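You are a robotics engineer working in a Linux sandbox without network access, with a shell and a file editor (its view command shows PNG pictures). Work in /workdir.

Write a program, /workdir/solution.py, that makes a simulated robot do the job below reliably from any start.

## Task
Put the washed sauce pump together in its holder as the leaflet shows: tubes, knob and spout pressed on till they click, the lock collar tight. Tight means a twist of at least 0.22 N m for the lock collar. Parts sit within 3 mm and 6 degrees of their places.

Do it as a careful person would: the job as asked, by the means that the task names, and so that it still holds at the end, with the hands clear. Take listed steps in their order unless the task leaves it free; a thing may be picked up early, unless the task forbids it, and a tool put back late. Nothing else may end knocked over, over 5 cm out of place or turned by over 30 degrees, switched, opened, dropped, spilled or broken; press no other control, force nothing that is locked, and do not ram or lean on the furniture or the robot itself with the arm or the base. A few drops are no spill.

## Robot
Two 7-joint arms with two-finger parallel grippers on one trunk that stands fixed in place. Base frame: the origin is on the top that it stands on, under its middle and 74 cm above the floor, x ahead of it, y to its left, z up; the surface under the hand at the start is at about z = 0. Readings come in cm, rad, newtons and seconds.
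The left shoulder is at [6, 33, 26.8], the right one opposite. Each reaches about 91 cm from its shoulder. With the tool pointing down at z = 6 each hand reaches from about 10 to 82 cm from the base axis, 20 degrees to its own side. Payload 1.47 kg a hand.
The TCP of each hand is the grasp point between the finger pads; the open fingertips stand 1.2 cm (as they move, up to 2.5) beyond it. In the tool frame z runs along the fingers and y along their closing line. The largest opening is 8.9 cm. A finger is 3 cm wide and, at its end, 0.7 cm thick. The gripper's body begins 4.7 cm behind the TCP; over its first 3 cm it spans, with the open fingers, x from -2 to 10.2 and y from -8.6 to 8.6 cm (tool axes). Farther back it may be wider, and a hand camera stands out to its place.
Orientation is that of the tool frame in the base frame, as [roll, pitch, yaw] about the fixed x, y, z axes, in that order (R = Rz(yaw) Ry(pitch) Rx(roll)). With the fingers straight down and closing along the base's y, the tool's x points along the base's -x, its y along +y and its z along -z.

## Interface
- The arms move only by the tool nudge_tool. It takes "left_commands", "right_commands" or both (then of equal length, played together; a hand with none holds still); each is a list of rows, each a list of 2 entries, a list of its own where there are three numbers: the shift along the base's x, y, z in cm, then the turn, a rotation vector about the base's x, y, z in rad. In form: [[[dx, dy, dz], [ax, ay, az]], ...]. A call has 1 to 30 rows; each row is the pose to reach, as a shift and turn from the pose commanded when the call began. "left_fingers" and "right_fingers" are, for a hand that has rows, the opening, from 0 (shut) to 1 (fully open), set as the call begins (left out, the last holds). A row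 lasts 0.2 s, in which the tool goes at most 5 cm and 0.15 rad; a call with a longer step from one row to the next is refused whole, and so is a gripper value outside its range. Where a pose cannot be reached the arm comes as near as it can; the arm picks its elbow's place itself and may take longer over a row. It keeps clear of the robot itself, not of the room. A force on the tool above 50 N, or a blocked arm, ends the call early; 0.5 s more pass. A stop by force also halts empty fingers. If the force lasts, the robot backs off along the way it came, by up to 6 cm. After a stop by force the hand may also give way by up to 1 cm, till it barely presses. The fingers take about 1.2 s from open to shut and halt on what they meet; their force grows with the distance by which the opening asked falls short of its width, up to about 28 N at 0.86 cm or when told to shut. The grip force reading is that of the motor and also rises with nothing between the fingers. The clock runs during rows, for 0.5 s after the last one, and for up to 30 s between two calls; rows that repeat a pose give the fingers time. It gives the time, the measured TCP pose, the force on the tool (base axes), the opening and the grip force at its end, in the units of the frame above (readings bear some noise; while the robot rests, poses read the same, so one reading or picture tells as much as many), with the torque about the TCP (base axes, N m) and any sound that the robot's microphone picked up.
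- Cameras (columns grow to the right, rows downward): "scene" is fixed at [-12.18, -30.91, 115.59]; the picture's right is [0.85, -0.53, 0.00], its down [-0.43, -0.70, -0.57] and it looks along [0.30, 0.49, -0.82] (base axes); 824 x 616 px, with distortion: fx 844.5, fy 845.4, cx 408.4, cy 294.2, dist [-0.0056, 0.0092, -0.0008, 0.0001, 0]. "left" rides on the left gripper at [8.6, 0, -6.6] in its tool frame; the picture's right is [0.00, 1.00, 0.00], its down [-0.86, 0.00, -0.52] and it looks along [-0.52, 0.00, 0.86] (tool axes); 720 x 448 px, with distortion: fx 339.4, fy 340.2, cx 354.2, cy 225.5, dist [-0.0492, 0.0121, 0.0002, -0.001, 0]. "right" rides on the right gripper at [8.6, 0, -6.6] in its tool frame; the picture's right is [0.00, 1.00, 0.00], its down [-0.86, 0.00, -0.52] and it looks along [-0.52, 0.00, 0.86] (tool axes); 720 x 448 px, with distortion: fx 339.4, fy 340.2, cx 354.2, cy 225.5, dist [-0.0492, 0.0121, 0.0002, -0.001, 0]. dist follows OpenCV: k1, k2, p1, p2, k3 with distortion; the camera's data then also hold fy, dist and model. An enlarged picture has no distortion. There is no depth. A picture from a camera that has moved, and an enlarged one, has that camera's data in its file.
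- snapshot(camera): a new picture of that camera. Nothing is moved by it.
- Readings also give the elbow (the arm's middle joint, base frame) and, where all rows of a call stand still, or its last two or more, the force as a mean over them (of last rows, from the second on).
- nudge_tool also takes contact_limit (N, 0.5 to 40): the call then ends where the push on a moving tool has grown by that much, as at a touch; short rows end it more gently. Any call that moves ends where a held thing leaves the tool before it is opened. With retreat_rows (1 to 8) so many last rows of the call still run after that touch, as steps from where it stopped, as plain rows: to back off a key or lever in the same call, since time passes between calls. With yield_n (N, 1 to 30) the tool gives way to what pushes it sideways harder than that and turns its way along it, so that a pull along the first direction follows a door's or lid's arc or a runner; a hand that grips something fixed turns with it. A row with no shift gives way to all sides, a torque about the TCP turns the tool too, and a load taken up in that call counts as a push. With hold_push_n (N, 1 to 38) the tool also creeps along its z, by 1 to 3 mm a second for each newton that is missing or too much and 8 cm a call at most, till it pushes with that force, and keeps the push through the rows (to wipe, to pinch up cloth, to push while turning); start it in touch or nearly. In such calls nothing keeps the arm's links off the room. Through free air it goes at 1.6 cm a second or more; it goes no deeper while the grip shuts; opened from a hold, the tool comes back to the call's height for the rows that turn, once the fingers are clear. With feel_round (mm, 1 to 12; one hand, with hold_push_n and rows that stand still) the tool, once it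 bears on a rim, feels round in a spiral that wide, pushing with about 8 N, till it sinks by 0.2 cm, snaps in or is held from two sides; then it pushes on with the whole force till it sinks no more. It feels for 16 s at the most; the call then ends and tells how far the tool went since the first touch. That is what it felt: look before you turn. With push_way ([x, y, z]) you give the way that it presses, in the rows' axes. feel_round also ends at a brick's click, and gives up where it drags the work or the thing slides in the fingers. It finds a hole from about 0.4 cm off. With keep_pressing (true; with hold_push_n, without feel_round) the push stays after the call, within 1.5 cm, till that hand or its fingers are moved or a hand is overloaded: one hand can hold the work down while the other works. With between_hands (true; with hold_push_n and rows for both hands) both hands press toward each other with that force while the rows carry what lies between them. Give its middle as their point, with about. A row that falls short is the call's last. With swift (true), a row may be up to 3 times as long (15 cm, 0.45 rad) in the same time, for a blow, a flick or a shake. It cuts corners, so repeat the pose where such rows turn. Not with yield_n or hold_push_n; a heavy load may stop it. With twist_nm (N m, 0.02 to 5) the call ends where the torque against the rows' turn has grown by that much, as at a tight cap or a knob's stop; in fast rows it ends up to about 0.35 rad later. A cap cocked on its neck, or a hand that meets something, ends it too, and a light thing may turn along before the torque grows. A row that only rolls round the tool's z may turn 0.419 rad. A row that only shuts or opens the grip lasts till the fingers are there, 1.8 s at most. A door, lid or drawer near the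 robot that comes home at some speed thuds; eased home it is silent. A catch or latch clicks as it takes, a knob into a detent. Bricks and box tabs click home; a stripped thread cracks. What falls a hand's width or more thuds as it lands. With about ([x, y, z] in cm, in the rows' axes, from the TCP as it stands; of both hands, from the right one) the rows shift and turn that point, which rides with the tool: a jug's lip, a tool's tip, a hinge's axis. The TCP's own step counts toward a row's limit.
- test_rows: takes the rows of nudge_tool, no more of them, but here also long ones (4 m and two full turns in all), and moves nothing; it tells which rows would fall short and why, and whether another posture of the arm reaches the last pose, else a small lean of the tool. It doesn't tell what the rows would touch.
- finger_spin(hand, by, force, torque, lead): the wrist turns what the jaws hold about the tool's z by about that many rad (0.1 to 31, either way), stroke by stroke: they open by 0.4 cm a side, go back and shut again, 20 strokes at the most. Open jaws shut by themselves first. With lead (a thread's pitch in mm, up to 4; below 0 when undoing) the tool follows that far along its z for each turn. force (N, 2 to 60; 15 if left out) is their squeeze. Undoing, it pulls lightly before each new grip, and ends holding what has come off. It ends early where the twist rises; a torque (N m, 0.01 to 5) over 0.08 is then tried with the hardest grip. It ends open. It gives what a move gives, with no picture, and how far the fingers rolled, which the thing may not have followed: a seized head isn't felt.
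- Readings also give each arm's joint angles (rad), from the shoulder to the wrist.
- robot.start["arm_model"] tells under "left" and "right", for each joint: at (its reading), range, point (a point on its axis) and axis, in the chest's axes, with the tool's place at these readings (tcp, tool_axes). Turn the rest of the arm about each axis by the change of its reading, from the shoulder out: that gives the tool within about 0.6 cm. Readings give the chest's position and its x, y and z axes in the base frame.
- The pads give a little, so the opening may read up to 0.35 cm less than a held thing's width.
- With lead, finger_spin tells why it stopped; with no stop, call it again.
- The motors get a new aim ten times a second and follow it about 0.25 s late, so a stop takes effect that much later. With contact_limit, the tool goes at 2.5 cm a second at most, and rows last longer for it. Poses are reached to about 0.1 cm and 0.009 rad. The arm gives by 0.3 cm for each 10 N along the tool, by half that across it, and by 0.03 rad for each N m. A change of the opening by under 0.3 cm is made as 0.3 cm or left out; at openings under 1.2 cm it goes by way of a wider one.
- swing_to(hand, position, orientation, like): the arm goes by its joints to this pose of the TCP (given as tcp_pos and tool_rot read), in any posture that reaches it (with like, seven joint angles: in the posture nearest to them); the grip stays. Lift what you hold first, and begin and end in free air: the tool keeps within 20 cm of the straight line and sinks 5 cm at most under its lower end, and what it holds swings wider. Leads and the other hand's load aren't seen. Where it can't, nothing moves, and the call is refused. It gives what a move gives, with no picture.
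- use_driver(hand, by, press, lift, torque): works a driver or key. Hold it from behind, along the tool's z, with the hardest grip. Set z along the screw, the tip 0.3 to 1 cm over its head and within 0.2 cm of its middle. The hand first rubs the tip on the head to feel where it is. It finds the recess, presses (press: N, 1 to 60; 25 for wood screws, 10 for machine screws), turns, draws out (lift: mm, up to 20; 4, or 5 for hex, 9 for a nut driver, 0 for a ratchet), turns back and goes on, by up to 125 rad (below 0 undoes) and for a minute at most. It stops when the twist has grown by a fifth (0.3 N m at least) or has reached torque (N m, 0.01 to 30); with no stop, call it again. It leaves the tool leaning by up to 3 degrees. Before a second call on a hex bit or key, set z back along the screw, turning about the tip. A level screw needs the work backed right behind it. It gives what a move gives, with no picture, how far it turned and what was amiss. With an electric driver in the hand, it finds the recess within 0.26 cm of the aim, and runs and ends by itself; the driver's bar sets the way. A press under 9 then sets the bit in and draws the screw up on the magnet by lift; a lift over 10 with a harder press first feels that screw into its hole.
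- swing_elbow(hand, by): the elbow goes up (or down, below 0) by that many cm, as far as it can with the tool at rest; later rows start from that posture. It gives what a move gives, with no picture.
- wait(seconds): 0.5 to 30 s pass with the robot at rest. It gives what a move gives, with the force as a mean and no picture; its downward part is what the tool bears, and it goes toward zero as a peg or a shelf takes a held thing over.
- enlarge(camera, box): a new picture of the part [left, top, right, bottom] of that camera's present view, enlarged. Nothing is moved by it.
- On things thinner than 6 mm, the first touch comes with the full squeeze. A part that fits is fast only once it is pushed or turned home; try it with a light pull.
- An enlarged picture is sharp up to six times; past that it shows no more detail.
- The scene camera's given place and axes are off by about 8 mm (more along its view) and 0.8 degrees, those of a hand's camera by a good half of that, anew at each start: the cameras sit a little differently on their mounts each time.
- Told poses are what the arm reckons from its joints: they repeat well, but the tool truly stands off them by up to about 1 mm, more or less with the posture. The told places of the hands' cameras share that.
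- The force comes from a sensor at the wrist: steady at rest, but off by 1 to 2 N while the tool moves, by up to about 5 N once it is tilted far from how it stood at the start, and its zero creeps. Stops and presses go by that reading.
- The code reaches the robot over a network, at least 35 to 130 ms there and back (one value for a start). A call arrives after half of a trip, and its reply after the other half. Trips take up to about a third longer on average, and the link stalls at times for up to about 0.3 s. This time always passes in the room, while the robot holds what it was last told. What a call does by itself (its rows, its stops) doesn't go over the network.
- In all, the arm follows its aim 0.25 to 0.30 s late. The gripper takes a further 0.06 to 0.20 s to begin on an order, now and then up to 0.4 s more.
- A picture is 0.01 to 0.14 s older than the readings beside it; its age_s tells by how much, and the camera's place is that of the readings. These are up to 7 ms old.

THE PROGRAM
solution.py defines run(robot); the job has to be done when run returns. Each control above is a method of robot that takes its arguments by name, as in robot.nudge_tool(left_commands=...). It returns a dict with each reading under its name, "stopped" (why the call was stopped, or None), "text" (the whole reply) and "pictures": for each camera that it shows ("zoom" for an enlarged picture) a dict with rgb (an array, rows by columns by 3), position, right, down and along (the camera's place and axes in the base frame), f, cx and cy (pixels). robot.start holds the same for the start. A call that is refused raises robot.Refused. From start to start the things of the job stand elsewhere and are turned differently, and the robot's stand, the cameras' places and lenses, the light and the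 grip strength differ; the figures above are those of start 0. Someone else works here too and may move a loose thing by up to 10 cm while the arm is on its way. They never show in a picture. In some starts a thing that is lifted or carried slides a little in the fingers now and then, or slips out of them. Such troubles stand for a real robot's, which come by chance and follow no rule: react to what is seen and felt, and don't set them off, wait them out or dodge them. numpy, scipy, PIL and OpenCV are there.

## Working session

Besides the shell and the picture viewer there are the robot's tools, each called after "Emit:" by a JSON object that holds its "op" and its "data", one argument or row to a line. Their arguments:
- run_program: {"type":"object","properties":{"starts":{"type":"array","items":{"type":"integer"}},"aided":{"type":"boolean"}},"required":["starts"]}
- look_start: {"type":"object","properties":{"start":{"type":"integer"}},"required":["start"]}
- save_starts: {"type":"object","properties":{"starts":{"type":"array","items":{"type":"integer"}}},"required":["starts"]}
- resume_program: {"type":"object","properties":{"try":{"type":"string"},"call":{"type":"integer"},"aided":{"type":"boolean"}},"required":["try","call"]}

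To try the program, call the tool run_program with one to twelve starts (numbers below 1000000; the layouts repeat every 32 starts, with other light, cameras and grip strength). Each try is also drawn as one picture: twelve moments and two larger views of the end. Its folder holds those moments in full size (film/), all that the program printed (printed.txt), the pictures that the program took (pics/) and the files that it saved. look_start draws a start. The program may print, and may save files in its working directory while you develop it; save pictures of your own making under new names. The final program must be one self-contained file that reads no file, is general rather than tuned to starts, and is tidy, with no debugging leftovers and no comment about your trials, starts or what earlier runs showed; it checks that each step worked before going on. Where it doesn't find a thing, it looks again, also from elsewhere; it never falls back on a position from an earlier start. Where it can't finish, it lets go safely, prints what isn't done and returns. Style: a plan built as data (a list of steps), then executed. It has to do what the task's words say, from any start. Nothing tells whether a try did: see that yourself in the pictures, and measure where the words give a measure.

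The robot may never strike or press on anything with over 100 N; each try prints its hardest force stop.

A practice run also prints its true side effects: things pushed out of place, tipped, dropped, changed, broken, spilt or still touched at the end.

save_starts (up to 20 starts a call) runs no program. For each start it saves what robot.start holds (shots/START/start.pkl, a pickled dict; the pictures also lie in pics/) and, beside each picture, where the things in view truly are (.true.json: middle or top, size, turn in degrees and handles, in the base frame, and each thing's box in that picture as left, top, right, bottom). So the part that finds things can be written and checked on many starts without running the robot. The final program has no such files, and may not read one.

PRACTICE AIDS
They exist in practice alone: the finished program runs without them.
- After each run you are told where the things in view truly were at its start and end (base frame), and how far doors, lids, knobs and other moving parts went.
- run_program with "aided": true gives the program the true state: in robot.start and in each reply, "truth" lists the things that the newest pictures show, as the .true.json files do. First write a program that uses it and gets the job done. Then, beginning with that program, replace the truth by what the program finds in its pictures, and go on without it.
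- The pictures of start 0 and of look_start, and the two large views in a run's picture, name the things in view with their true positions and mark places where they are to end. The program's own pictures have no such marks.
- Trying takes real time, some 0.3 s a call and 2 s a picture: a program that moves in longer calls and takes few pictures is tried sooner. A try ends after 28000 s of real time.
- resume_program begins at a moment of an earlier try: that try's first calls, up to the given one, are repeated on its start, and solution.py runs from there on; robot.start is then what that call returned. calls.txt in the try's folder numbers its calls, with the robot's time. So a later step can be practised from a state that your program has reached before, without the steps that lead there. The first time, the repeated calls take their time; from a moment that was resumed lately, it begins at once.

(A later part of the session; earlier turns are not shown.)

```bash
cd /workdir && ls -la . src dev && cat dev/findall.sh && (nohup bash dev/findall.sh > /tmp/findall.log 2>&1 &) ; cat src/a_geometry.py src/b_shapes.py
```

```text
.:
total 88
drwxr-xr-x  8 agent agent  4096 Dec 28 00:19 .
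drwxr-xr-x 22 root  root   4096 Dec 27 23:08 ..
drwxr-xr-x  3 agent agent  4096 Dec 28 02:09 dev
drwxr-xr-x  2 agent agent  4096 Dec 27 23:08 pics
drwxr-xr-x 50 agent agent  4096 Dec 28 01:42 runs
drwxr-xr-x 34 agent agent  4096 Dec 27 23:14 shots
-rw-r--r--  1 agent agent 55879 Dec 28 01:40 solution.py
drwxr-xr-x  2 agent agent  4096 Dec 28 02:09 src
drwxr-xr-x  3 agent agent  4096 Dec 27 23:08 start0

dev:
total 8520
drwxr-xr-x 3 agent agent    4096 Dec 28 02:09 .
drwxr-xr-x 8 agent agent    4096 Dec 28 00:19 ..
-rw-r--r-- 1 agent agent    1467 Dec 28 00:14 armfit.py
-rw-r--r-- 1 agent agent    1607 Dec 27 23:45 ba0.pkl
-rw-r--r-- 1 agent agent    2849 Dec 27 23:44 ba0.py
-rw-r--r-- 1 agent agent    5736 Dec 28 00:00 base0.py
-rw-r--r-- 1 agent agent    1138 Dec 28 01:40 collect.py
-rw-r--r-- 1 agent agent     247 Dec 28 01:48 data.py
-rw-r--r-- 1 agent agent    2254 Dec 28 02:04 dims.py
-rw-r--r-- 1 agent agent    1610 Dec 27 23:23 e1.py
-rw-r--r-- 1 agent agent    1426 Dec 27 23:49 e2.py
-rw-r--r-- 1 agent agent    1220 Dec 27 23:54 e3.py
-rw-r--r-- 1 agent agent     696 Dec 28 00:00 e4.py
-rw-r--r-- 1 agent agent     825 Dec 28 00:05 e5.py
-rw-r--r-- 1 agent agent     210 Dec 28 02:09 findall.sh
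-rw-r--r-- 1 agent agent    1861 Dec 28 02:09 findtest.py
drwxr-xr-x 2 agent agent    4096 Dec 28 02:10 found
-rw-r--r-- 1 agent agent     326 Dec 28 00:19 lib.py
-rw-r--r-- 1 agent agent 4245831 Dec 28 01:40 m0.png
-rw-r--r-- 1 agent agent 1489922 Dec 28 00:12 m1.png
-rw-r--r-- 1 agent agent 2860796 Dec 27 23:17 m2.png
-rw-r--r-- 1 agent agent    2725 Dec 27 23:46 meas.py
-rw-r--r-- 1 agent agent    1379 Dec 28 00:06 meas2.py
-rw-r--r-- 1 agent agent    5030 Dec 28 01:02 mech.py
-rw-r--r-- 1 agent agent     834 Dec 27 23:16 montage.py
-rw-r--r-- 1 agent agent    1361 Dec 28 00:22 plantest.py
-rw-r--r-- 1 agent agent    1529 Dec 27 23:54 proto.py
-rw-r--r-- 1 agent agent    1138 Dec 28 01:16 res1.py
-rw-r--r-- 1 agent agent    5847 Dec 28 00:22 truthscene.py
-rw-r--r-- 1 agent agent    1789 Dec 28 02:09 vis.py

src:
total 96
drwxr-xr-x 2 agent agent  4096 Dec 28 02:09 .
drwxr-xr-x 8 agent agent  4096 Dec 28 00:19 ..
-rw-r--r-- 1 agent agent  3787 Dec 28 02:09 a_geometry.py
-rw-r--r-- 1 agent agent 13519 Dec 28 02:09 b_shapes.py
-rw-r--r-- 1 agent agent 16393 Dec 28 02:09 c_arm.py
-rw-r--r-- 1 agent agent 20324 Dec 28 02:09 d_vision.py
-rw-r--r-- 1 agent agent  9814 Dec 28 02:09 e_scene.py
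-rw-r--r-- 1 agent agent 12469 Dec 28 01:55 f_handling.py
export OMP_NUM_THREADS=1 OPENBLAS_NUM_THREADS=1; cd /workdir
(python dev/findtest.py $(seq 128 143) > /tmp/a.txt 2>&1 & python dev/findtest.py $(seq 144 159) > /tmp/b.txt 2>&1; wait); cat /tmp/a.txt /tmp/b.txt
"""Puts the sauce pump together in its holder.

The job is the list PLAN at the end of the file.  Things are found by fitting their known
shapes to the hand cameras' pictures, grasps and ways are checked against a height map of
what was found, and every step is checked before the next one begins.
Lengths are in cm, angles in rad, forces in N; poses are 4 x 4 matrices in the base frame.
"""
import itertools
from dataclasses import dataclass, field

import cv2
import numpy as np
from scipy.spatial import cKDTree
from scipy.spatial.transform import Rotation

cv2.setNumThreads(1)
UP = np.array([0.0, 0.0, 1.0])
RANDOM = np.random.default_rng(0)
ROUND = np.radians(np.arange(0, 360, 15))


class Trouble(Exception):
    """A try at something did not work."""


# ---------------------------------------------------------------- poses

def unit(v):
    v = np.asarray(v)
    return v / (np.sqrt(np.einsum("...k,...k", v, v))[..., None] + 1e-9)


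def rotation(vector):
    return Rotation.from_rotvec(np.reshape(vector, (-1, 3))).as_matrix().reshape(np.shape(vector) + (3,))


def turn_between(A, B):
    """The rotation vector that takes the orientation of A to that of B."""
    return Rotation.from_matrix(B[..., :3, :3] @ np.swapaxes(A[..., :3, :3], -1, -2)).as_rotvec()


def pose(position=(0, 0, 0), axes=np.eye(3)):
    position, axes = np.asarray(position, float), np.asarray(axes, float)
    T = np.zeros(np.broadcast_shapes(position.shape[:-1], axes.shape[:-2]) + (4, 4))
    T[..., :3, :3], T[..., :3, 3], T[..., 3, 3] = axes, position, 1
    return T


def inverse(T):
    return np.linalg.inv(T)


def apply(T, points):
    """Points (m, 3) under one pose or under a stack of poses."""
    return points @ np.swapaxes(T[..., :3, :3], -1, -2) + T[..., None, :3, 3]


def local(T, points):
    """Points in the frame of a pose."""
    return (points - T[:3, 3]) @ T[:3, :3]


def shifted(T, shift):
    return pose(T[..., :3, 3] + shift, T[..., :3, :3])


def turned(T, vector, about):
    """The pose turned by a rotation vector about a point."""
    R = rotation(vector)
    return pose(about + (R @ (T[..., :3, 3] - about)[..., None])[..., 0], R @ T[..., :3, :3])


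def spin(angle):
    return rotation(np.multiply.outer(angle, UP))


def downward(yaw):
    """Tool axes with the fingers straight down and the camera toward the azimuth yaw."""
    return spin(yaw) @ np.diag([1.0, -1.0, -1.0])


def wrap(angle):
    return (angle + np.pi) % (2 * np.pi) - np.pi


def azimuth(v):
    return np.arctan2(v[..., 1], v[..., 0])


def lean(T):
    """The angle between a pose's z axis and the vertical."""
    return np.arccos(np.clip(T[..., 2, 2], -1, 1))


def tipping(a, b):
    """The shortest rotation vector from the direction a to the direction b."""
    return unit(np.cross(a, b) + [1e-7, 0, 0]) * np.arccos(np.clip(np.sum(a * b, -1, keepdims=True), -1, 1))


def steps(a, b, spacing):
    return np.linspace(a, b, 1 + max(1, int(np.ceil(np.linalg.norm(np.subtract(b, a)) / spacing))))


def middles(a, b, spacing):
    marks = steps(a, b, spacing)
    return (marks[1:] + marks[:-1]) / 2


def circle(radius, spacing):
    """Unit vectors round z, as many as put points of that radius `spacing` apart."""
    angle = middles(0, 2 * np.pi, min(spacing / max(radius, 1e-3), 0.4))
    return np.c_[np.cos(angle), np.sin(angle), 0 * angle]


def largest(v):
    return np.maximum(np.maximum(v[..., 0], v[..., 1]), v[..., 2])


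def scatter(points, count):
    """So many of the points, spread evenly."""
    chosen, apart = [], np.linalg.norm(points - points.mean(0), axis=1)
    for k in range(count):
        chosen.append(points[apart.argmax()])
        apart = np.minimum(apart if k else np.inf, np.linalg.norm(points - chosen[-1], axis=1))
    return np.array(chosen)


# ---------------------------------------------------------------- shapes

EDGE_SPACING = 0.3
MARCH = middles(0, 1, 0.05)[:, None]      # where a ray is sampled on its way through a solid's box


class Lathe:
    """A body of revolution round z, given as rows of (z, outer radius, bore radius)."""

    def __init__(self, rows, colour=None, frame=pose()):
        self.z, self.outer, self.bore = np.array(rows, float).T
        self.z = self.z + 1e-6 * np.arange(len(rows))
        self.colour, self.frame = colour, frame
        reach = self.outer.max()
        self.low, self.high = np.array([-reach, -reach, self.z[0]]), np.array([reach, reach, self.z[-1]])
        loop = np.r_[np.c_[self.outer, self.z], np.c_[self.bore, self.z][::-1]]
        self.loop = loop[np.linalg.norm(loop - np.roll(loop, 1, 0), axis=1) > 1e-3]

    def depth(self, p):
        """Positive inside the body."""
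        r, z = np.hypot(p[..., 0], p[..., 1]), p[..., 2]
        bore = np.interp(z, self.z, self.bore)
        return np.minimum.reduce([np.interp(z, self.z, self.outer) - r, np.where(bore > 0, r - bore, 1),
                                  z - self.z[0], self.z[-1] - z])

    def skin(self, spacing):
        """Points of the surface and their normals."""
        found = []
        for a, b in zip(self.loop, np.roll(self.loop, -1, 0)):
            dr, dz = unit(b - a)
            for r, z in steps(a, b, spacing) if a[0] + b[0] > 0 else ():
                out = circle(r, spacing)
                found.append(np.stack([r * out + z * UP, dz * out - dr * UP], 1))
        return np.concatenate(found)

    def creases(self):
        """Points of the sharp edges: place, tangent and the normals of the two faces."""
        found = []
        for a, (r, z), b in zip(np.roll(self.loop, 1, 0), self.loop, np.roll(self.loop, -1, 0)):
            before, after = unit([r, z] - a), unit(b - [r, z])
            if r > 0 and before @ after < 0.85 and before[0] * after[1] > before[1] * after[0]:
                out = circle(r, EDGE_SPACING)
                found.append(np.stack([r * out + z * UP, np.cross(UP, out), before[1] * out - before[0] * UP,
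                                       after[1] * out - after[0] * UP], 1))
        return found

    def limbs(self):
        """Points of the axis where the wall is a cylinder: place, axis and signed radius."""
        return [(*z * UP, *UP, side * r) for r, r1, z0, z1 in zip(self.outer, self.outer[1:], self.z, self.z[1:])
                if r == r1 and z1 - z0 > 0.5 for z in middles(z0, z1, EDGE_SPACING) for side in (-1, 1)]


class Ball(Lathe):
    def __init__(self, radius, colour):
        angle = np.linspace(0, np.pi, 13)
        super().__init__(np.c_[radius * (1 - np.cos(angle)), radius * np.sin(angle).round(6), 0 * angle], colour)
        self.radius = radius

    def limbs(self):
        return [(*self.radius * UP, *way, self.radius) for way in circle(self.radius, EDGE_SPACING / 2)]


class Block:
    """A box between two corners, with round holes (x, radius) along z."""

    def __init__(self, low, high, colour=None, frame=pose(), holes=()):
        self.low, self.high = np.minimum(low, high).astype(float), np.maximum(low, high).astype(float)
        self.colour, self.frame, self.holes = colour, frame, holes

    def depth(self, p):
        walls = [np.hypot(p[..., 0] - x, p[..., 1]) - r for x, r in self.holes]
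        return np.minimum.reduce([-largest(np.maximum(self.low - p, p - self.high))] + walls)

    def skin(self, spacing):
        found = []
        for k, (side, corner) in itertools.product(range(3), ((-1, self.low), (1, self.high))):
            marks = [[corner[k]] if j == k else steps(self.low[j], self.high[j], spacing) for j in range(3)]
            p = np.stack(np.meshgrid(*marks), -1).reshape(-1, 3)
            found.append(np.stack([p, 0 * p + side * np.eye(3)[k]], 1)[self.depth(p) > -1e-6])
        return np.concatenate(found)

    def creases(self):
        found, axes, ends = [], np.eye(3), {-1: self.low, 1: self.high}
        for (i, j, k), a, b in itertools.product(((0, 1, 2), (1, 2, 0), (2, 0, 1)), ends, ends):
            along = middles(self.low[k], self.high[k], max(1.5 * EDGE_SPACING, np.ptp([self.low[k], self.high[k]]) / 40))
            p = ends[a][i] * axes[i] + ends[b][j] * axes[j] + np.outer(along, axes[k])
            found.append(np.stack(np.broadcast_arrays(p, axes[k], a * axes[i], b * axes[j]), 1))
        for (x, r), side in itertools.product(self.holes, ends):
            out = circle(r, EDGE_SPACING)
            p = r * out + [x, 0, ends[side][2]]
            found.append(np.stack(np.broadcast_arrays(p, np.cross(UP, out), -out, side * UP), 1))
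        return found

    def limbs(self):
        return []


class Shape:
    """A rigid thing made of solids."""

    def __init__(self, *solids):
        self.solids, self.skins = solids, {}
        creases, limbs = [np.zeros((0, 4, 3))], [np.zeros((0, 7))]
        for solid in solids:
            R, p = solid.frame[:3, :3], solid.frame[:3, 3]
            creases += [crease @ R.T + np.outer([1, 0, 0, 0], p) for crease in solid.creases()]
            limb = np.reshape(solid.limbs(), (-1, 7))
            limbs.append(np.c_[limb[:, :3] @ R.T + p, limb[:, 3:6] @ R.T, limb[:, 6]])
        self.creases, self.limbs = (RANDOM.permutation(np.concatenate(found)).astype(np.float32)
                                    for found in (creases, limbs))
        self.edge_count = len(self.creases) + len(self.limbs)
        self.paints = [(s.colour, RANDOM.choice(apply(s.frame, s.skin(0.3)[:, 0]), 18).astype(np.float32))
                       for s in solids if s.colour]
        self.middle = (self.skin(1.0).min(0) + self.skin(1.0).max(0)) / 2
        self.reach = np.linalg.norm(self.skin(1.0) - self.middle, axis=1).max()

    def skin(self, spacing):
        """Points of the surface."""
        if spacing not in self.skins:
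            self.skins[spacing] = np.concatenate([apply(s.frame, s.skin(spacing)[:, 0]) for s in self.solids])
        return self.skins[spacing]

    def depth(self, p):
        return np.max([s.depth(local(s.frame, p)) for s in self.solids], 0)

    def outline(self, eye, count=np.inf):
        """So many edge points as seen from eyes (n, 3): places, tangents and whether they face the eye."""
        share = min(1, count / self.edge_count)
        crease, limb = (points[:round(share * len(points))] for points in (self.creases, self.limbs))
        faces = [eye @ crease[:, k].T - np.sum(crease[:, 0] * crease[:, k], 1) for k in (2, 3)]
        sight = eye[:, None] - limb[:, :3]
        across = np.cross(limb[:, 3:6], sight)
        apart = np.sqrt(np.einsum("ijk,ijk->ij", across, across))[..., None] + 1e-6
        across, sight = across / apart, unit(sight)
        rim = limb[:, :3] + limb[:, 6:] * across * (1 + np.minimum(0.5 * (limb[:, 6:] / apart) ** 2, 0.03))
        places = np.concatenate([np.broadcast_to(crease[:, 0], (len(eye), len(crease), 3)), rim], 1)
        tangents = np.concatenate([np.broadcast_to(crease[:, 1], (len(eye), len(crease), 3)),
                                   np.cross(sight, across)], 1)
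        return places, tangents, np.c_[np.maximum(*faces) > 0, np.ones(rim.shape[:2], bool)]

    def trace(self, eye, rays, limit=np.inf):
        """How many of their lengths rays from the eye go until they meet this shape."""
        met = np.full(len(rays), np.inf)
        for solid in self.solids:
            start, ways = local(solid.frame, eye), rays @ solid.frame[:3, :3] + 1e-9
            a, b = (solid.low - start) / ways, (solid.high - start) / ways
            enter, leave = largest(np.minimum(a, b)).clip(0), -largest(-np.maximum(a, b)).clip(-limit)
            hit = np.flatnonzero(leave > enter)
            if len(hit):
                along = enter[hit] + MARCH * (leave - enter)[hit]
                inside = solid.depth(start + along[..., None] * ways[hit]) > 0.025
                met[hit] = np.minimum(met[hit], np.where(inside, along, np.inf).min(0))
        return met


def post(x, y, rows, colour=None):
    return Lathe(rows, colour, pose((x, y, 0)))


def rod(start, end, radius, colour=None):
    way = np.subtract(end, start)
    return Lathe([(0, radius, 0), (np.linalg.norm(way), radius, 0)], colour,
                 pose(start, rotation(tipping(UP, unit(way)))))


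# A part's frame lies in the middle of its lower end, with z up as it is built in.  The
# station's frame lies on the table under the foot's middle, with y toward the rack.
BIG, SMALL = (0.0, 2.0), (0.0, -3.0)
RACK = 0.8         # the height of the rack's top
LEAFLET_FACE = pose(axes=rotation([0, np.radians(20), 0]))
SHAPES = {
    "ball": Shape(Ball(0.65, "red")),
    "barrel": Shape(Lathe([(0, 1.8, 1.5), (7.7, 1.8, 1.5), (7.7, 2.2, 1.5), (7.9, 2.2, 1.5), (7.9, 1.8, 1.5),
                           (9.9, 1.8, 1.5)], "steel")),
    "tube": Shape(Lathe([(0, 1.4, 1.15), (2.0, 1.4, 1.15), (2.5, 0.8, 0.6), (7.6, 0.8, 0.6), (7.6, 1.2, 0.6),
                         (7.9, 1.2, 0.6), (7.9, 0.8, 0.6), (12, 0.8, 0.6)], "steel")),
    "spring": Shape(Lathe([(0, 1.2, 1.03), (4.5, 1.2, 1.03)], "coil")),
    "plunger": Shape(Lathe([(0, 1.0, 0), (0.2, 1.45, 0), (1.2, 1.45, 0)], "yellow"),
                     Lathe([(1.2, 0.5, 0), (9.85, 0.5, 0), (10, 0.36, 0)], "steel")),
    "cover": Shape(Block((-6, -2.8, 0), (6, 2.8, 0.8), "black", holes=((-2, 1.88), (3, 0.88)))),
    "collar": Shape(Lathe([(0, 2.3, 1.85), (1.3, 2.3, 1.85), (1.3, 2.3, 0.6), (1.7, 2.3, 0.6)], "steel")),
    "ring": Shape(Lathe([(0, 1.3, 0.57), (1.2, 1.3, 0.57)], "green")),
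    "knob": Shape(Lathe([(0, 1.1, 0.5), (1.6, 1.1, 0.5), (1.6, 1.9, 0), (2.5, 1.9, 0), (2.74, 1.3, 0),
                         (2.9, 0, 0)], "red")),
    "spout": Shape(Lathe([(0, 1.4, 0.85), (1.5, 1.4, 0.85), (1.5, 1.4, 0), (2.78, 1.4, 0), (3.1, 1.1, 0)], "black"),
                   rod((1.4, 0, 2.2), (5.7, 0, 2.2), 0.45, "steel"), rod((5.7, 0, 2.2), (6.7, 0, 1.05), 0.45, "steel")),
    "foot": Shape(Block((-2.47, -4.93, 0.4), (2.47, 4.93, 2.5)),
                  post(*BIG, [(2.6, 1.44, 0.83), (3.98, 1.44, 0.83), (4.1, 1.33, 0.83)]),
                  post(*SMALL, [(2.6, 1.09, 0.83), (3.98, 1.09, 0.83), (4.1, 0.97, 0.83)])),
    "station": Shape(Block((-4.05, -7.05, 0), (4.05, 7.05, 0.4), "blue"),
                     Block((-3.05, -5.55, 0.4), (3.05, 5.55, 1.8), "blue"),
                     Block((-7.5, 12.5, 0), (17.5, 27.5, 0.8), "blue"),
                     post(6.5, 16, [(0.8, 1.9, 1.55), (2.3, 1.9, 1.55)]), post(6.5, 24, [(0.8, 0.65, 0), (2.3, 0.65, 0)]),
                     post(14.5, 16, [(0.8, 1.1, 0), (2.3, 1.1, 0)]), post(14.5, 24, [(0.8, 1.1, 0), (2.3, 1.1, 0)]),
                     Block((9.6, 4, 0), (16.4, 5, 1.3)), Block((9.6, -5, 0), (16.4, -4, 1.3)),
                     Block((12.1, -4, 0), (13.9, 4, 0.25))),
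    "plates": Shape(Block((-4.04, -7.05, 0), (4.04, 7.05, 0.2), "blue"), Block((-7.5, 12.5, 0), (17.5, 27.5, 0.66), "blue")),
    "neighbour": Shape(Block((-9, -52, 0), (19, -40, 3.2))),
    "base": Shape(Lathe([(0, 6.3, 0), (1.2, 6.3, 0), (1.2, 4.7, 0), (14, 4.7, 0)])),
    "leaflet": Shape(Block((0, -21, 0), (0.1, 21, 28.2), frame=LEAFLET_FACE),
                     Block((0, -21, 0), (0.1, 21, 28.2), frame=pose((19.3, 0, 0), LEAFLET_FACE[:3, :3].T))),
    "mast": Shape(Lathe([(0, 5, 0), (9, 5, 0)]), Block((-10, -2.7, 9), (8.2, 2.7, 11.5))),
}


@dataclass(eq=False)
class Thing:
    """Something on the table: its kind and its pose."""
    kind: str
    T: np.ndarray

    @property
    def shape(self):
        return SHAPES[self.kind]

    @property
    def middle(self):
        return self.T[:3, :3] @ self.shape.middle + self.T[:3, 3]

    def points(self, spacing):
        return apply(self.T, self.shape.skin(spacing))

    def trace(self, eye, rays, limit=np.inf):
        way, met = self.middle - eye, np.full(len(rays), np.inf)
        near = way @ way - (rays @ way) ** 2 / np.einsum("ij,ij->i", rays, rays) < self.shape.reach ** 2
        if near.any():
            met[near] = self.shape.trace(local(self.T, eye), rays[near] @ self.T[:3, :3], limit)
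        return met


class Relief:
    """The heights of things as seen from above."""
    CELL, LOW, SIZE = 0.1, np.array([-16.0, -64.0]), (1024, 1536)

    def __init__(self, things):
        points = np.concatenate([thing.points(0.14) for thing in things] + [np.zeros((1, 3))])
        self.maps = {0: np.zeros(self.SIZE, np.float32)}
        np.maximum.at(self.maps[0], self.cells(points, self.CELL, self.SIZE), points[:, 2].astype(np.float32))

    def cells(self, points, cell, size):
        return tuple(((points[..., k] - self.LOW[k]) / cell).astype(int).clip(0, size[k] - 1) for k in (0, 1))

    def top(self, points, radius):
        """The greatest height within about that radius of the points."""
        pool = 2 ** max(0, int(np.log2(radius / self.CELL / 2.5)))
        if radius not in self.maps:
            coarse = cv2.dilate(self.maps[0], np.ones((pool, pool)), anchor=(0, 0))[::pool, ::pool]
            width = 1 + 2 * round(radius / self.CELL / pool)
            self.maps[radius] = cv2.dilate(coarse, cv2.getStructuringElement(cv2.MORPH_ELLIPSE, (width, width)))
        return self.maps[radius][self.cells(points, self.CELL * pool, self.maps[radius].shape)]

    def gap(self, points, radius):
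        """The least height of each set of points (..., m, 3) over what lies within the radius."""
        return (points[..., 2] - self.top(points, radius)).min(-1)
```

```bash
cd /workdir && cat src/c_arm.py
```

```text
# ---------------------------------------------------------------- the arms

WIDEST = 8.9
GATE = 30.0         # the height at which the hand swings by its joints
# Balls round the links of the left arm stretched upward: link, x, y, z from the shoulder, radius.
LINK_BALLS = np.array([
    (0, 0, 0, -27, 6.3), (0, 0, 0, -21, 5), (0, 0, 0, -16, 4.8), (1, 0, 0, -10, 4.8), (1, 0, 0, -5, 4.8),
    (1, 0, 0, 0, 5), (2, 0, -8.5, 0, 5), (2, 0, -8.5, 6, 4.4), (2, 0, -5, 12, 4.6), (2, 0, 0, 16, 5),
    (3, 1, 0, 22, 5), (3, 5.2, 0, 29.3, 5), (4, 5.2, 8, 29.3, 4.8), (4, 1, 7, 35, 4.4), (4, -2.5, 0, 41, 4.4),
    (5, -2.5, 0, 47, 4.2), (5, -2.5, 4.5, 53, 3.5), (5, -2.5, 7, 58, 3), (5, -2.5, 6.5, 63.5, 3.8),
    (6, -2.5, 0, 63.5, 4.2), (6, -10.1, 0, 64, 4.2), (6, -10.1, 0, 70, 4)])
# Balls round the gripper: x, y, z in the tool frame, radius.
HAND_BALLS = np.array([(0, 0, -14, 4.2), (0, -2, -8.5, 3.4), (0, 2, -8.5, 3.4), (8.8, 0, -8.5, 2.6),
                       (6, 0, -12, 1.8), (-4.5, 0, -10, 2), (0, -5.5, -5.5, 2), (0, 5.5, -5.5, 2),
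                       (0, -2, -1, 1.7), (0, 2, -1, 1.7)])
# Balls round the pole between the arms and its head.
POLE_BALLS = np.r_[np.linspace((0, 0, 10, 3), (-12.7, 0, 51, 3), 12), np.linspace((-13, 0, 54, 4), (-17, 0, 70, 4), 5),
                   [(-12, 0, 80, 9)]]
HAND_BODY = (Block((-2.2, -5.1, -8), (2.8, 5.1, -4.7)), Block((-3.8, -5.1, -18), (3.8, 5.1, -8)),
             Block((-5.8, -1.9, -12.2), (-3.3, 1.9, -8.1)), Block((3, -1.5, -13.8), (10, 1.5, -10)),
             Block((6.9, -2.3, -10.5), (10.8, 2.3, -5.8)))


def tip(width):
    """How far the fingertips stand beyond the TCP at this opening."""
    return np.sqrt(5.5 ** 2 - (width / 2 - 0.9) ** 2) - 3.0


def finger_blocks(width):
    """The fingers' plates and ribs at an opening, and the knuckles and links behind them."""
    y, z = width / 2, tip(width)
    near = [(1.6, y + 0.7, z - 4.3, z), (0.8, y + 1.4, z - 4.3, z - 1.1)]
    far = [(1.5, y + 2.1, z - 5.8, z - 4.3), (1.4, 5.3 + 0.39 * width, -8, -3.4)]
    return [[Block((-x, side * y, back), (x, side * out, front)) for x, out, back, front in group for side in (-1, 1)]
            for group in (near, far)]


def finger_shape(width):
    """The name of the fingers' shape at an opening."""
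    name = f"fingers {width}"
    if name not in SHAPES:
        SHAPES[name] = Shape(*sum(finger_blocks(width), []))
    return name


class Hand:
    """Points of the gripper at an opening, and of what it holds, in the tool frame."""

    def __init__(self, width, load=np.zeros((0, 3))):
        near, far = finger_blocks(width)
        self.fingers = np.concatenate([block.skin(0.45)[:, 0] for block in near])
        self.body = np.concatenate([block.skin(1.4)[:, 0] for block in (*far, *HAND_BODY)])
        self.bulk = np.concatenate([self.body, load] + [block.skin(1.4)[:, 0] for block in near])

    def clears(self, relief, tools, margin):
        """For each tool pose, whether the gripper can come straight down to it with this margin."""
        fits = relief.gap(apply(tools, self.fingers), margin) > 0.14
        fits[fits] = relief.gap(apply(tools[fits], self.body), margin + 0.6) > 0.4 + margin / 2
        return fits


class Arm:
    """One arm: its kinematics, its readings and its moves."""

    def __init__(self, rig, side):
        self.rig, self.side = rig, side
        model, chest = rig.readings["arm_model"][side], np.array(rig.readings["chest position"])
        self.at, (self.lowest, self.highest) = np.array(model["at"]), np.array(model["range"]).T
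        self.pivots, self.axes = np.array(model["point"]) + chest, unit(model["axis"])
        self.crosses = np.cross(np.eye(3), self.axes[:, None])
        self.tcp = pose(model["tcp"] + chest, Rotation.from_matrix(np.transpose(model["tool_axes"])).as_matrix())
        self.shoulder = self.pivots[0]
        self.sign = np.sign(self.shoulder[1])
        link = LINK_BALLS[:, 0].astype(int)
        stretched = inverse(self.frames(np.zeros((1, 7)))[0, link])
        centres = apply(stretched, (self.shoulder + LINK_BALLS[:, 1:4] * [1, self.sign, 1])[:, None])[:, 0]
        self.centres = np.r_[centres, apply(self.tcp, HAND_BALLS[:, :3])]
        self.link, self.radii = np.r_[link, [8] * len(HAND_BALLS)], np.r_[LINK_BALLS[:, 4], HAND_BALLS[:, 3]]
        self.pairs = np.nonzero(self.link[:, None] + 3 <= self.link)
        self.aim = self.tool        # the pose last commanded
        self.load = None            # the thing held, with its pose in the tool frame

    # -- readings

    def read(self, name):
        return np.array(self.rig.readings[f"{self.side}_{name}"])

    @property
    def tool(self):
        return pose(self.read("tcp_pos"), Rotation.from_euler("xyz", self.read("tool_rot")).as_matrix())

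    @property
    def joints(self):
        return self.read("joint angles")

    @property
    def width(self):
        return float(self.read("grip_width"))

    @property
    def hand(self):
        return Hand(self.width, self.load.points(1.0)) if self.load else Hand(self.width)

    # -- kinematics

    def frames(self, q):
        """For postures (n, 7), how the base and each link have moved from the model's posture."""
        angle = (q - self.at)[..., None, None]
        R = np.eye(3) + np.sin(angle) * self.crosses + (1 - np.cos(angle)) * (self.crosses @ self.crosses)
        moves = pose(self.pivots - (R @ self.pivots[..., None])[..., 0], R)
        frames = np.tile(np.eye(4), (len(q), 8, 1, 1))
        for j in range(7):
            frames[:, j + 1] = frames[:, j] @ moves[:, j]
        return frames

    def solve(self, goals, q, rounds):
        """Postures near q for tool poses, and whether they reach them."""
        for _ in range(rounds):
            frames = self.frames(q)
            tool, R = frames[:, 7] @ self.tcp, frames[:, :7, :3, :3]
            axes = (R @ self.axes[..., None])[..., 0]
            pivots = (R @ self.pivots[..., None])[..., 0] + frames[:, :7, :3, 3]
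            error = np.c_[(goals[..., :3, 3] - tool[:, :3, 3]) / 30, turn_between(tool, goals)]
            J = np.concatenate([np.cross(axes, tool[:, None, :3, 3] - pivots) / 30, axes], 2)
            change = (J @ np.linalg.solve(np.swapaxes(J, 1, 2) @ J + 5e-4 * np.eye(6), error[..., None]))[..., 0]
            change /= np.maximum(1, np.abs(change).max(1, keepdims=True) / 0.6)
            q = np.clip(q + change, self.lowest + 0.06, self.highest - 0.06)
        return q, np.linalg.norm(error, axis=1) < 5e-3

    def balls(self, q):
        frames = self.frames(q)[:, np.minimum(self.link, 7)]
        return (frames[..., :3, :3] @ self.centres[..., None])[..., 0] + frames[..., :3, 3]

    def room(self, q, relief):
        """For postures, the least distance of the arm from itself, the rest of the robot and the things."""
        balls, (i, j) = self.balls(q), self.pairs
        own = np.linalg.norm(balls[:, i] - balls[:, j], axis=2) - self.radii[i] - self.radii[j]
        others, radii = self.rig.balls_beside(self)
        beside = np.linalg.norm(balls[:, 6:, None] - others, axis=3) - self.radii[6:, None] - radii
        links = (self.link > 1) & (self.link < 8)
        above = balls[:, links, 2] - self.radii[links] - relief.top(balls[:, links], 6.0)
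        return np.minimum.reduce([own.min(1), beside.min((1, 2)), above.min(1)])

    def polar(self, tools):
        """Tool poses as distance from the shoulder, azimuth, height, roll and a vector of tilt."""
        out, tilt = tools[:, :3, 3] - self.shoulder, tipping(-UP, tools[:, :3, 2])
        around = azimuth(out)
        roll = wrap(azimuth((rotation(-tilt) @ tools[:, :3, :1])[..., 0]) - around)
        return np.c_[np.hypot(out[:, 0], out[:, 1]), around, tools[:, 2, 3], roll,
                     (spin(-around) @ tilt[..., None])[..., 0]]

    def from_polar(self, k):
        places = self.shoulder * [1, 1, 0] + np.c_[k[:, 0] * np.cos(k[:, 1]), k[:, 0] * np.sin(k[:, 1]), k[:, 2]]
        return pose(places, spin(k[:, 1]) @ rotation(k[:, 4:]) @ downward(k[:, 3]))

    def present_polar(self):
        """The commanded pose in polar form, with the roll counted as the wrist is wound."""
        k, wound = self.polar(self.aim[None])[0], self.sign * self.joints[6]
        k[3] = wound + wrap(k[3] - wound)
        return k

    def gates(self, k):
        """For polar poses, the like ones high over the table, and the plain postures there."""
        hang = max(0, self.load.points(1.0)[:, 2].max() - 2.5) if self.load else 0
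        gates = np.clip(k, [29, -3, GATE + hang, -2.7, 0, 0, 0], [42, 3, GATE + hang, 2.7, 0, 0, 0])
        seeds = [0, -0.5, 0, 2.2, 0, 1.35, 0] + self.sign * gates[:, [1, 0, 0, 0, 0, 0, 3]] * [-1, 0, 0, 0, 0, 0, 1]
        return gates, self.solve(self.from_polar(gates), seeds, 4)[0]

    def approaches(self, goals, relief):
        """For tool poses, what it costs to reach them from their gates, and the postures in which that ends."""
        ends = self.polar(goals)
        gates, q = self.gates(ends)
        for part in (0.2, 0.4, 0.6, 0.8, 0.9):
            q = self.solve(self.from_polar(gates + part * (ends - gates)), q, 2)[0]
        q, good = self.solve(goals, q, 5)
        room, slack = self.room(q, relief), np.minimum(q - self.lowest, self.highest - q)
        cost = 0.6 * (4 - room).clip(0) + 4 * (0.35 - slack).clip(0).sum(1) + 3 * (0.4 - q[:, 5]).clip(0)
        return np.where(good & (room > 0.8) & (q[:, 5] > 0.15), cost, np.inf), q

    def follow(self, path, relief):
        """The posture in which the arm would end a path of tool poses, or None if it cannot follow."""
        passed = [self.joints]
        for goal in path:
            q, good = self.solve(goal[None], passed[-1][None], 4)
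            if not good[0] or np.abs(q[0] - passed[-1]).max() > 0.7:
                return None
            passed.append(q[0])
        room = self.room(np.array(passed), relief)
        return passed[-1] if room.min() > min(0.5, room[0] - 0.5) else None

    # -- paths

    def line(self, start, *ends):
        """Tool poses a row apart along straight lines."""
        path = []
        for end in ends:
            shift, turn = end[:3, 3] - start[:3, 3], turn_between(start, end)
            parts = steps(0, 1, 1 / max(np.linalg.norm(shift) / 3.5, np.linalg.norm(turn) / 0.13, 1))[1:, None]
            path.extend(pose(start[:3, 3] + parts * shift, rotation(parts * turn) @ start[:3, :3]))
            start = end
        return path

    def crossing(self, end, relief, floor):
        """A path to a polar pose: up, round the shoulder over everything and no lower than floor, and down."""
        start = self.present_polar()
        change = end - start
        rows = max(np.linalg.norm([change[0], change[1] * max(start[0], end[0]), change[2]]) / 3.5,
                   (np.hypot(change[1] + change[3], np.linalg.norm(change[4:]))
                    + abs(change[1]) * max(np.linalg.norm(start[4:]), np.linalg.norm(end[4:]))) / 0.13, 1)
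        arc = self.from_polar(start + steps(0, 1, 1 / rows)[:, None] * change)
        goal, points = arc[-1].copy(), apply(arc, self.hand.bulk)
        needed = arc[:, 2, 3] + np.maximum(2 - relief.gap(points, 2.6), floor - points[..., 2].min(1))
        rising, falling = np.maximum.accumulate(needed), np.maximum.accumulate(needed[::-1])[::-1]
        apart = np.abs(np.arange(len(arc))[:, None] - np.arange(len(arc))).clip(1) - 1
        arc[:, 2, 3] = np.maximum(arc[:, 2, 3], (np.minimum(rising, falling) - 2.0 * apart).max(1))
        return self.line(self.aim, *arc, goal)

    # -- moves

    def rows(self, path):
        path = np.array(path)
        return np.stack([path[:, :3, 3] - self.aim[:3, 3], turn_between(self.aim, path)], 1).tolist()

    def can_run(self, path):
        path = path[::-1][::1 + (len(path) - 1) // 30][::-1]
        try:
            reply = self.rig.robot.test_rows(**{f"{self.side}_commands": self.rows(path)})
        except self.rig.robot.Refused:
            return False
        return "every row is in reach" in reply["text"]

    def run(self, path, width=None, **options):
        """Plays tool poses as rows; gives the last reply."""
        if width is not None:
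            options[f"{self.side}_fingers"] = float(np.clip(width / WIDEST, 0, 1))
        for first in range(0, len(path), 30):
            part = path[first:first + 30]
            reply = self.rig.call("nudge_tool", **{f"{self.side}_commands": self.rows(part)}, **options)
            short = any("out of reach" in name for name in reply)
            if short or reply["stopped"]:
                self.aim = self.tool
                return {**reply, "stopped": reply["stopped"] or "out of reach"}
            self.aim = part[-1]
        return reply

    def move(self, *ends, **options):
        return self.run(self.line(self.aim, *ends), **options)

    def travel(self, path):
        """Plays a path through free air."""
        stopped = self.run(path)["stopped"]
        self.check_load()
        if stopped:
            raise Trouble(f"the {self.side} arm was stopped: {stopped}")

    def check_load(self):
        if self.load and (self.width < 0.5 or self.read("grip_force") < 8):
            raise Trouble(f"the {self.load.kind} left the fingers")

    def fingers(self, width):
        self.run([self.aim], width)

    def settle(self, goal, point=np.zeros(3)):
        """Brings a point of the tool frame as closely as possible to where it lies at the goal."""
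        error = (apply(goal, point[None]) - apply(self.tool, point[None]))[0]
        if np.linalg.norm(error[:2]) > 0.07:
            self.move(shifted(self.aim, 0.6 * error))

    def cross(self, end, relief, onward=(), floor=0.0, like=None):
        """Goes to a polar pose if the arm can go on from there, and would end in a posture like the given one."""
        path = self.crossing(end, relief, floor)
        q = self.follow([*path, *onward], relief)
        if q is None or (like is not None and np.abs(q - like).max() > 0.75) or not self.can_run([*path, *onward]):
            return False
        self.travel(path)
        return True

    def go(self, goal, relief, then=(), floor=0.0):
        """Takes the tool to a pose from which it can go on through the poses `then`; False if it cannot."""
        (cost,), (q,) = self.approaches(np.array([goal, *then][-1:]), relief)
        end, onward = self.polar(goal[None])[0], self.line(goal, *then)
        return cost < np.inf and (self.cross(end, relief, onward, floor, q)
                                  or (self.swing(end, relief) and self.cross(end, relief, onward, floor)))

    def swing(self, end, relief):
        """Rises and goes by the joints to the gate of a polar pose; False if that is not safe or not possible."""
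        (here, there), (_, q) = self.gates(np.array([self.present_polar(), end]))
        if not self.cross(here, relief):
            return False
        tools = self.frames(np.linspace(self.joints, q, 25))[:, 7] @ self.tcp
        if relief.gap(apply(tools, self.hand.bulk), 2.6).min() < 1.5:
            return False
        goal = self.from_polar(there[None])[0]
        try:
            reply = self.rig.call("swing_to", hand=self.side, position=goal[:3, 3].tolist(), like=q.tolist(),
                                  orientation=Rotation.from_matrix(goal[:3, :3]).as_euler("xyz").tolist())
        except self.rig.robot.Refused:
            return False
        self.aim = self.tool if reply["stopped"] else goal
        self.check_load()
        return not reply["stopped"]


class Rig:
    """The robot with its latest readings."""

    def __init__(self, robot):
        self.robot, self.readings = robot, dict(robot.start)
        self.left, self.right = Arm(self, "left"), Arm(self, "right")
        self.first_pictures, self.heard = robot.start["pictures"], []

    def call(self, name, **arguments):
        reply = getattr(self.robot, name)(**arguments)
        self.readings.update(reply)
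        self.heard.append(str(reply.get("heard") or ""))
        return reply

    def other(self, arm):
        return self.right if arm is self.left else self.left

    def balls_beside(self, arm):
        """Centres and radii of balls round the other arm and the pole."""
        other = self.other(arm)
        return np.r_[other.balls(other.joints[None])[0], POLE_BALLS[:, :3]], np.r_[other.radii, POLE_BALLS[:, 3]]
```

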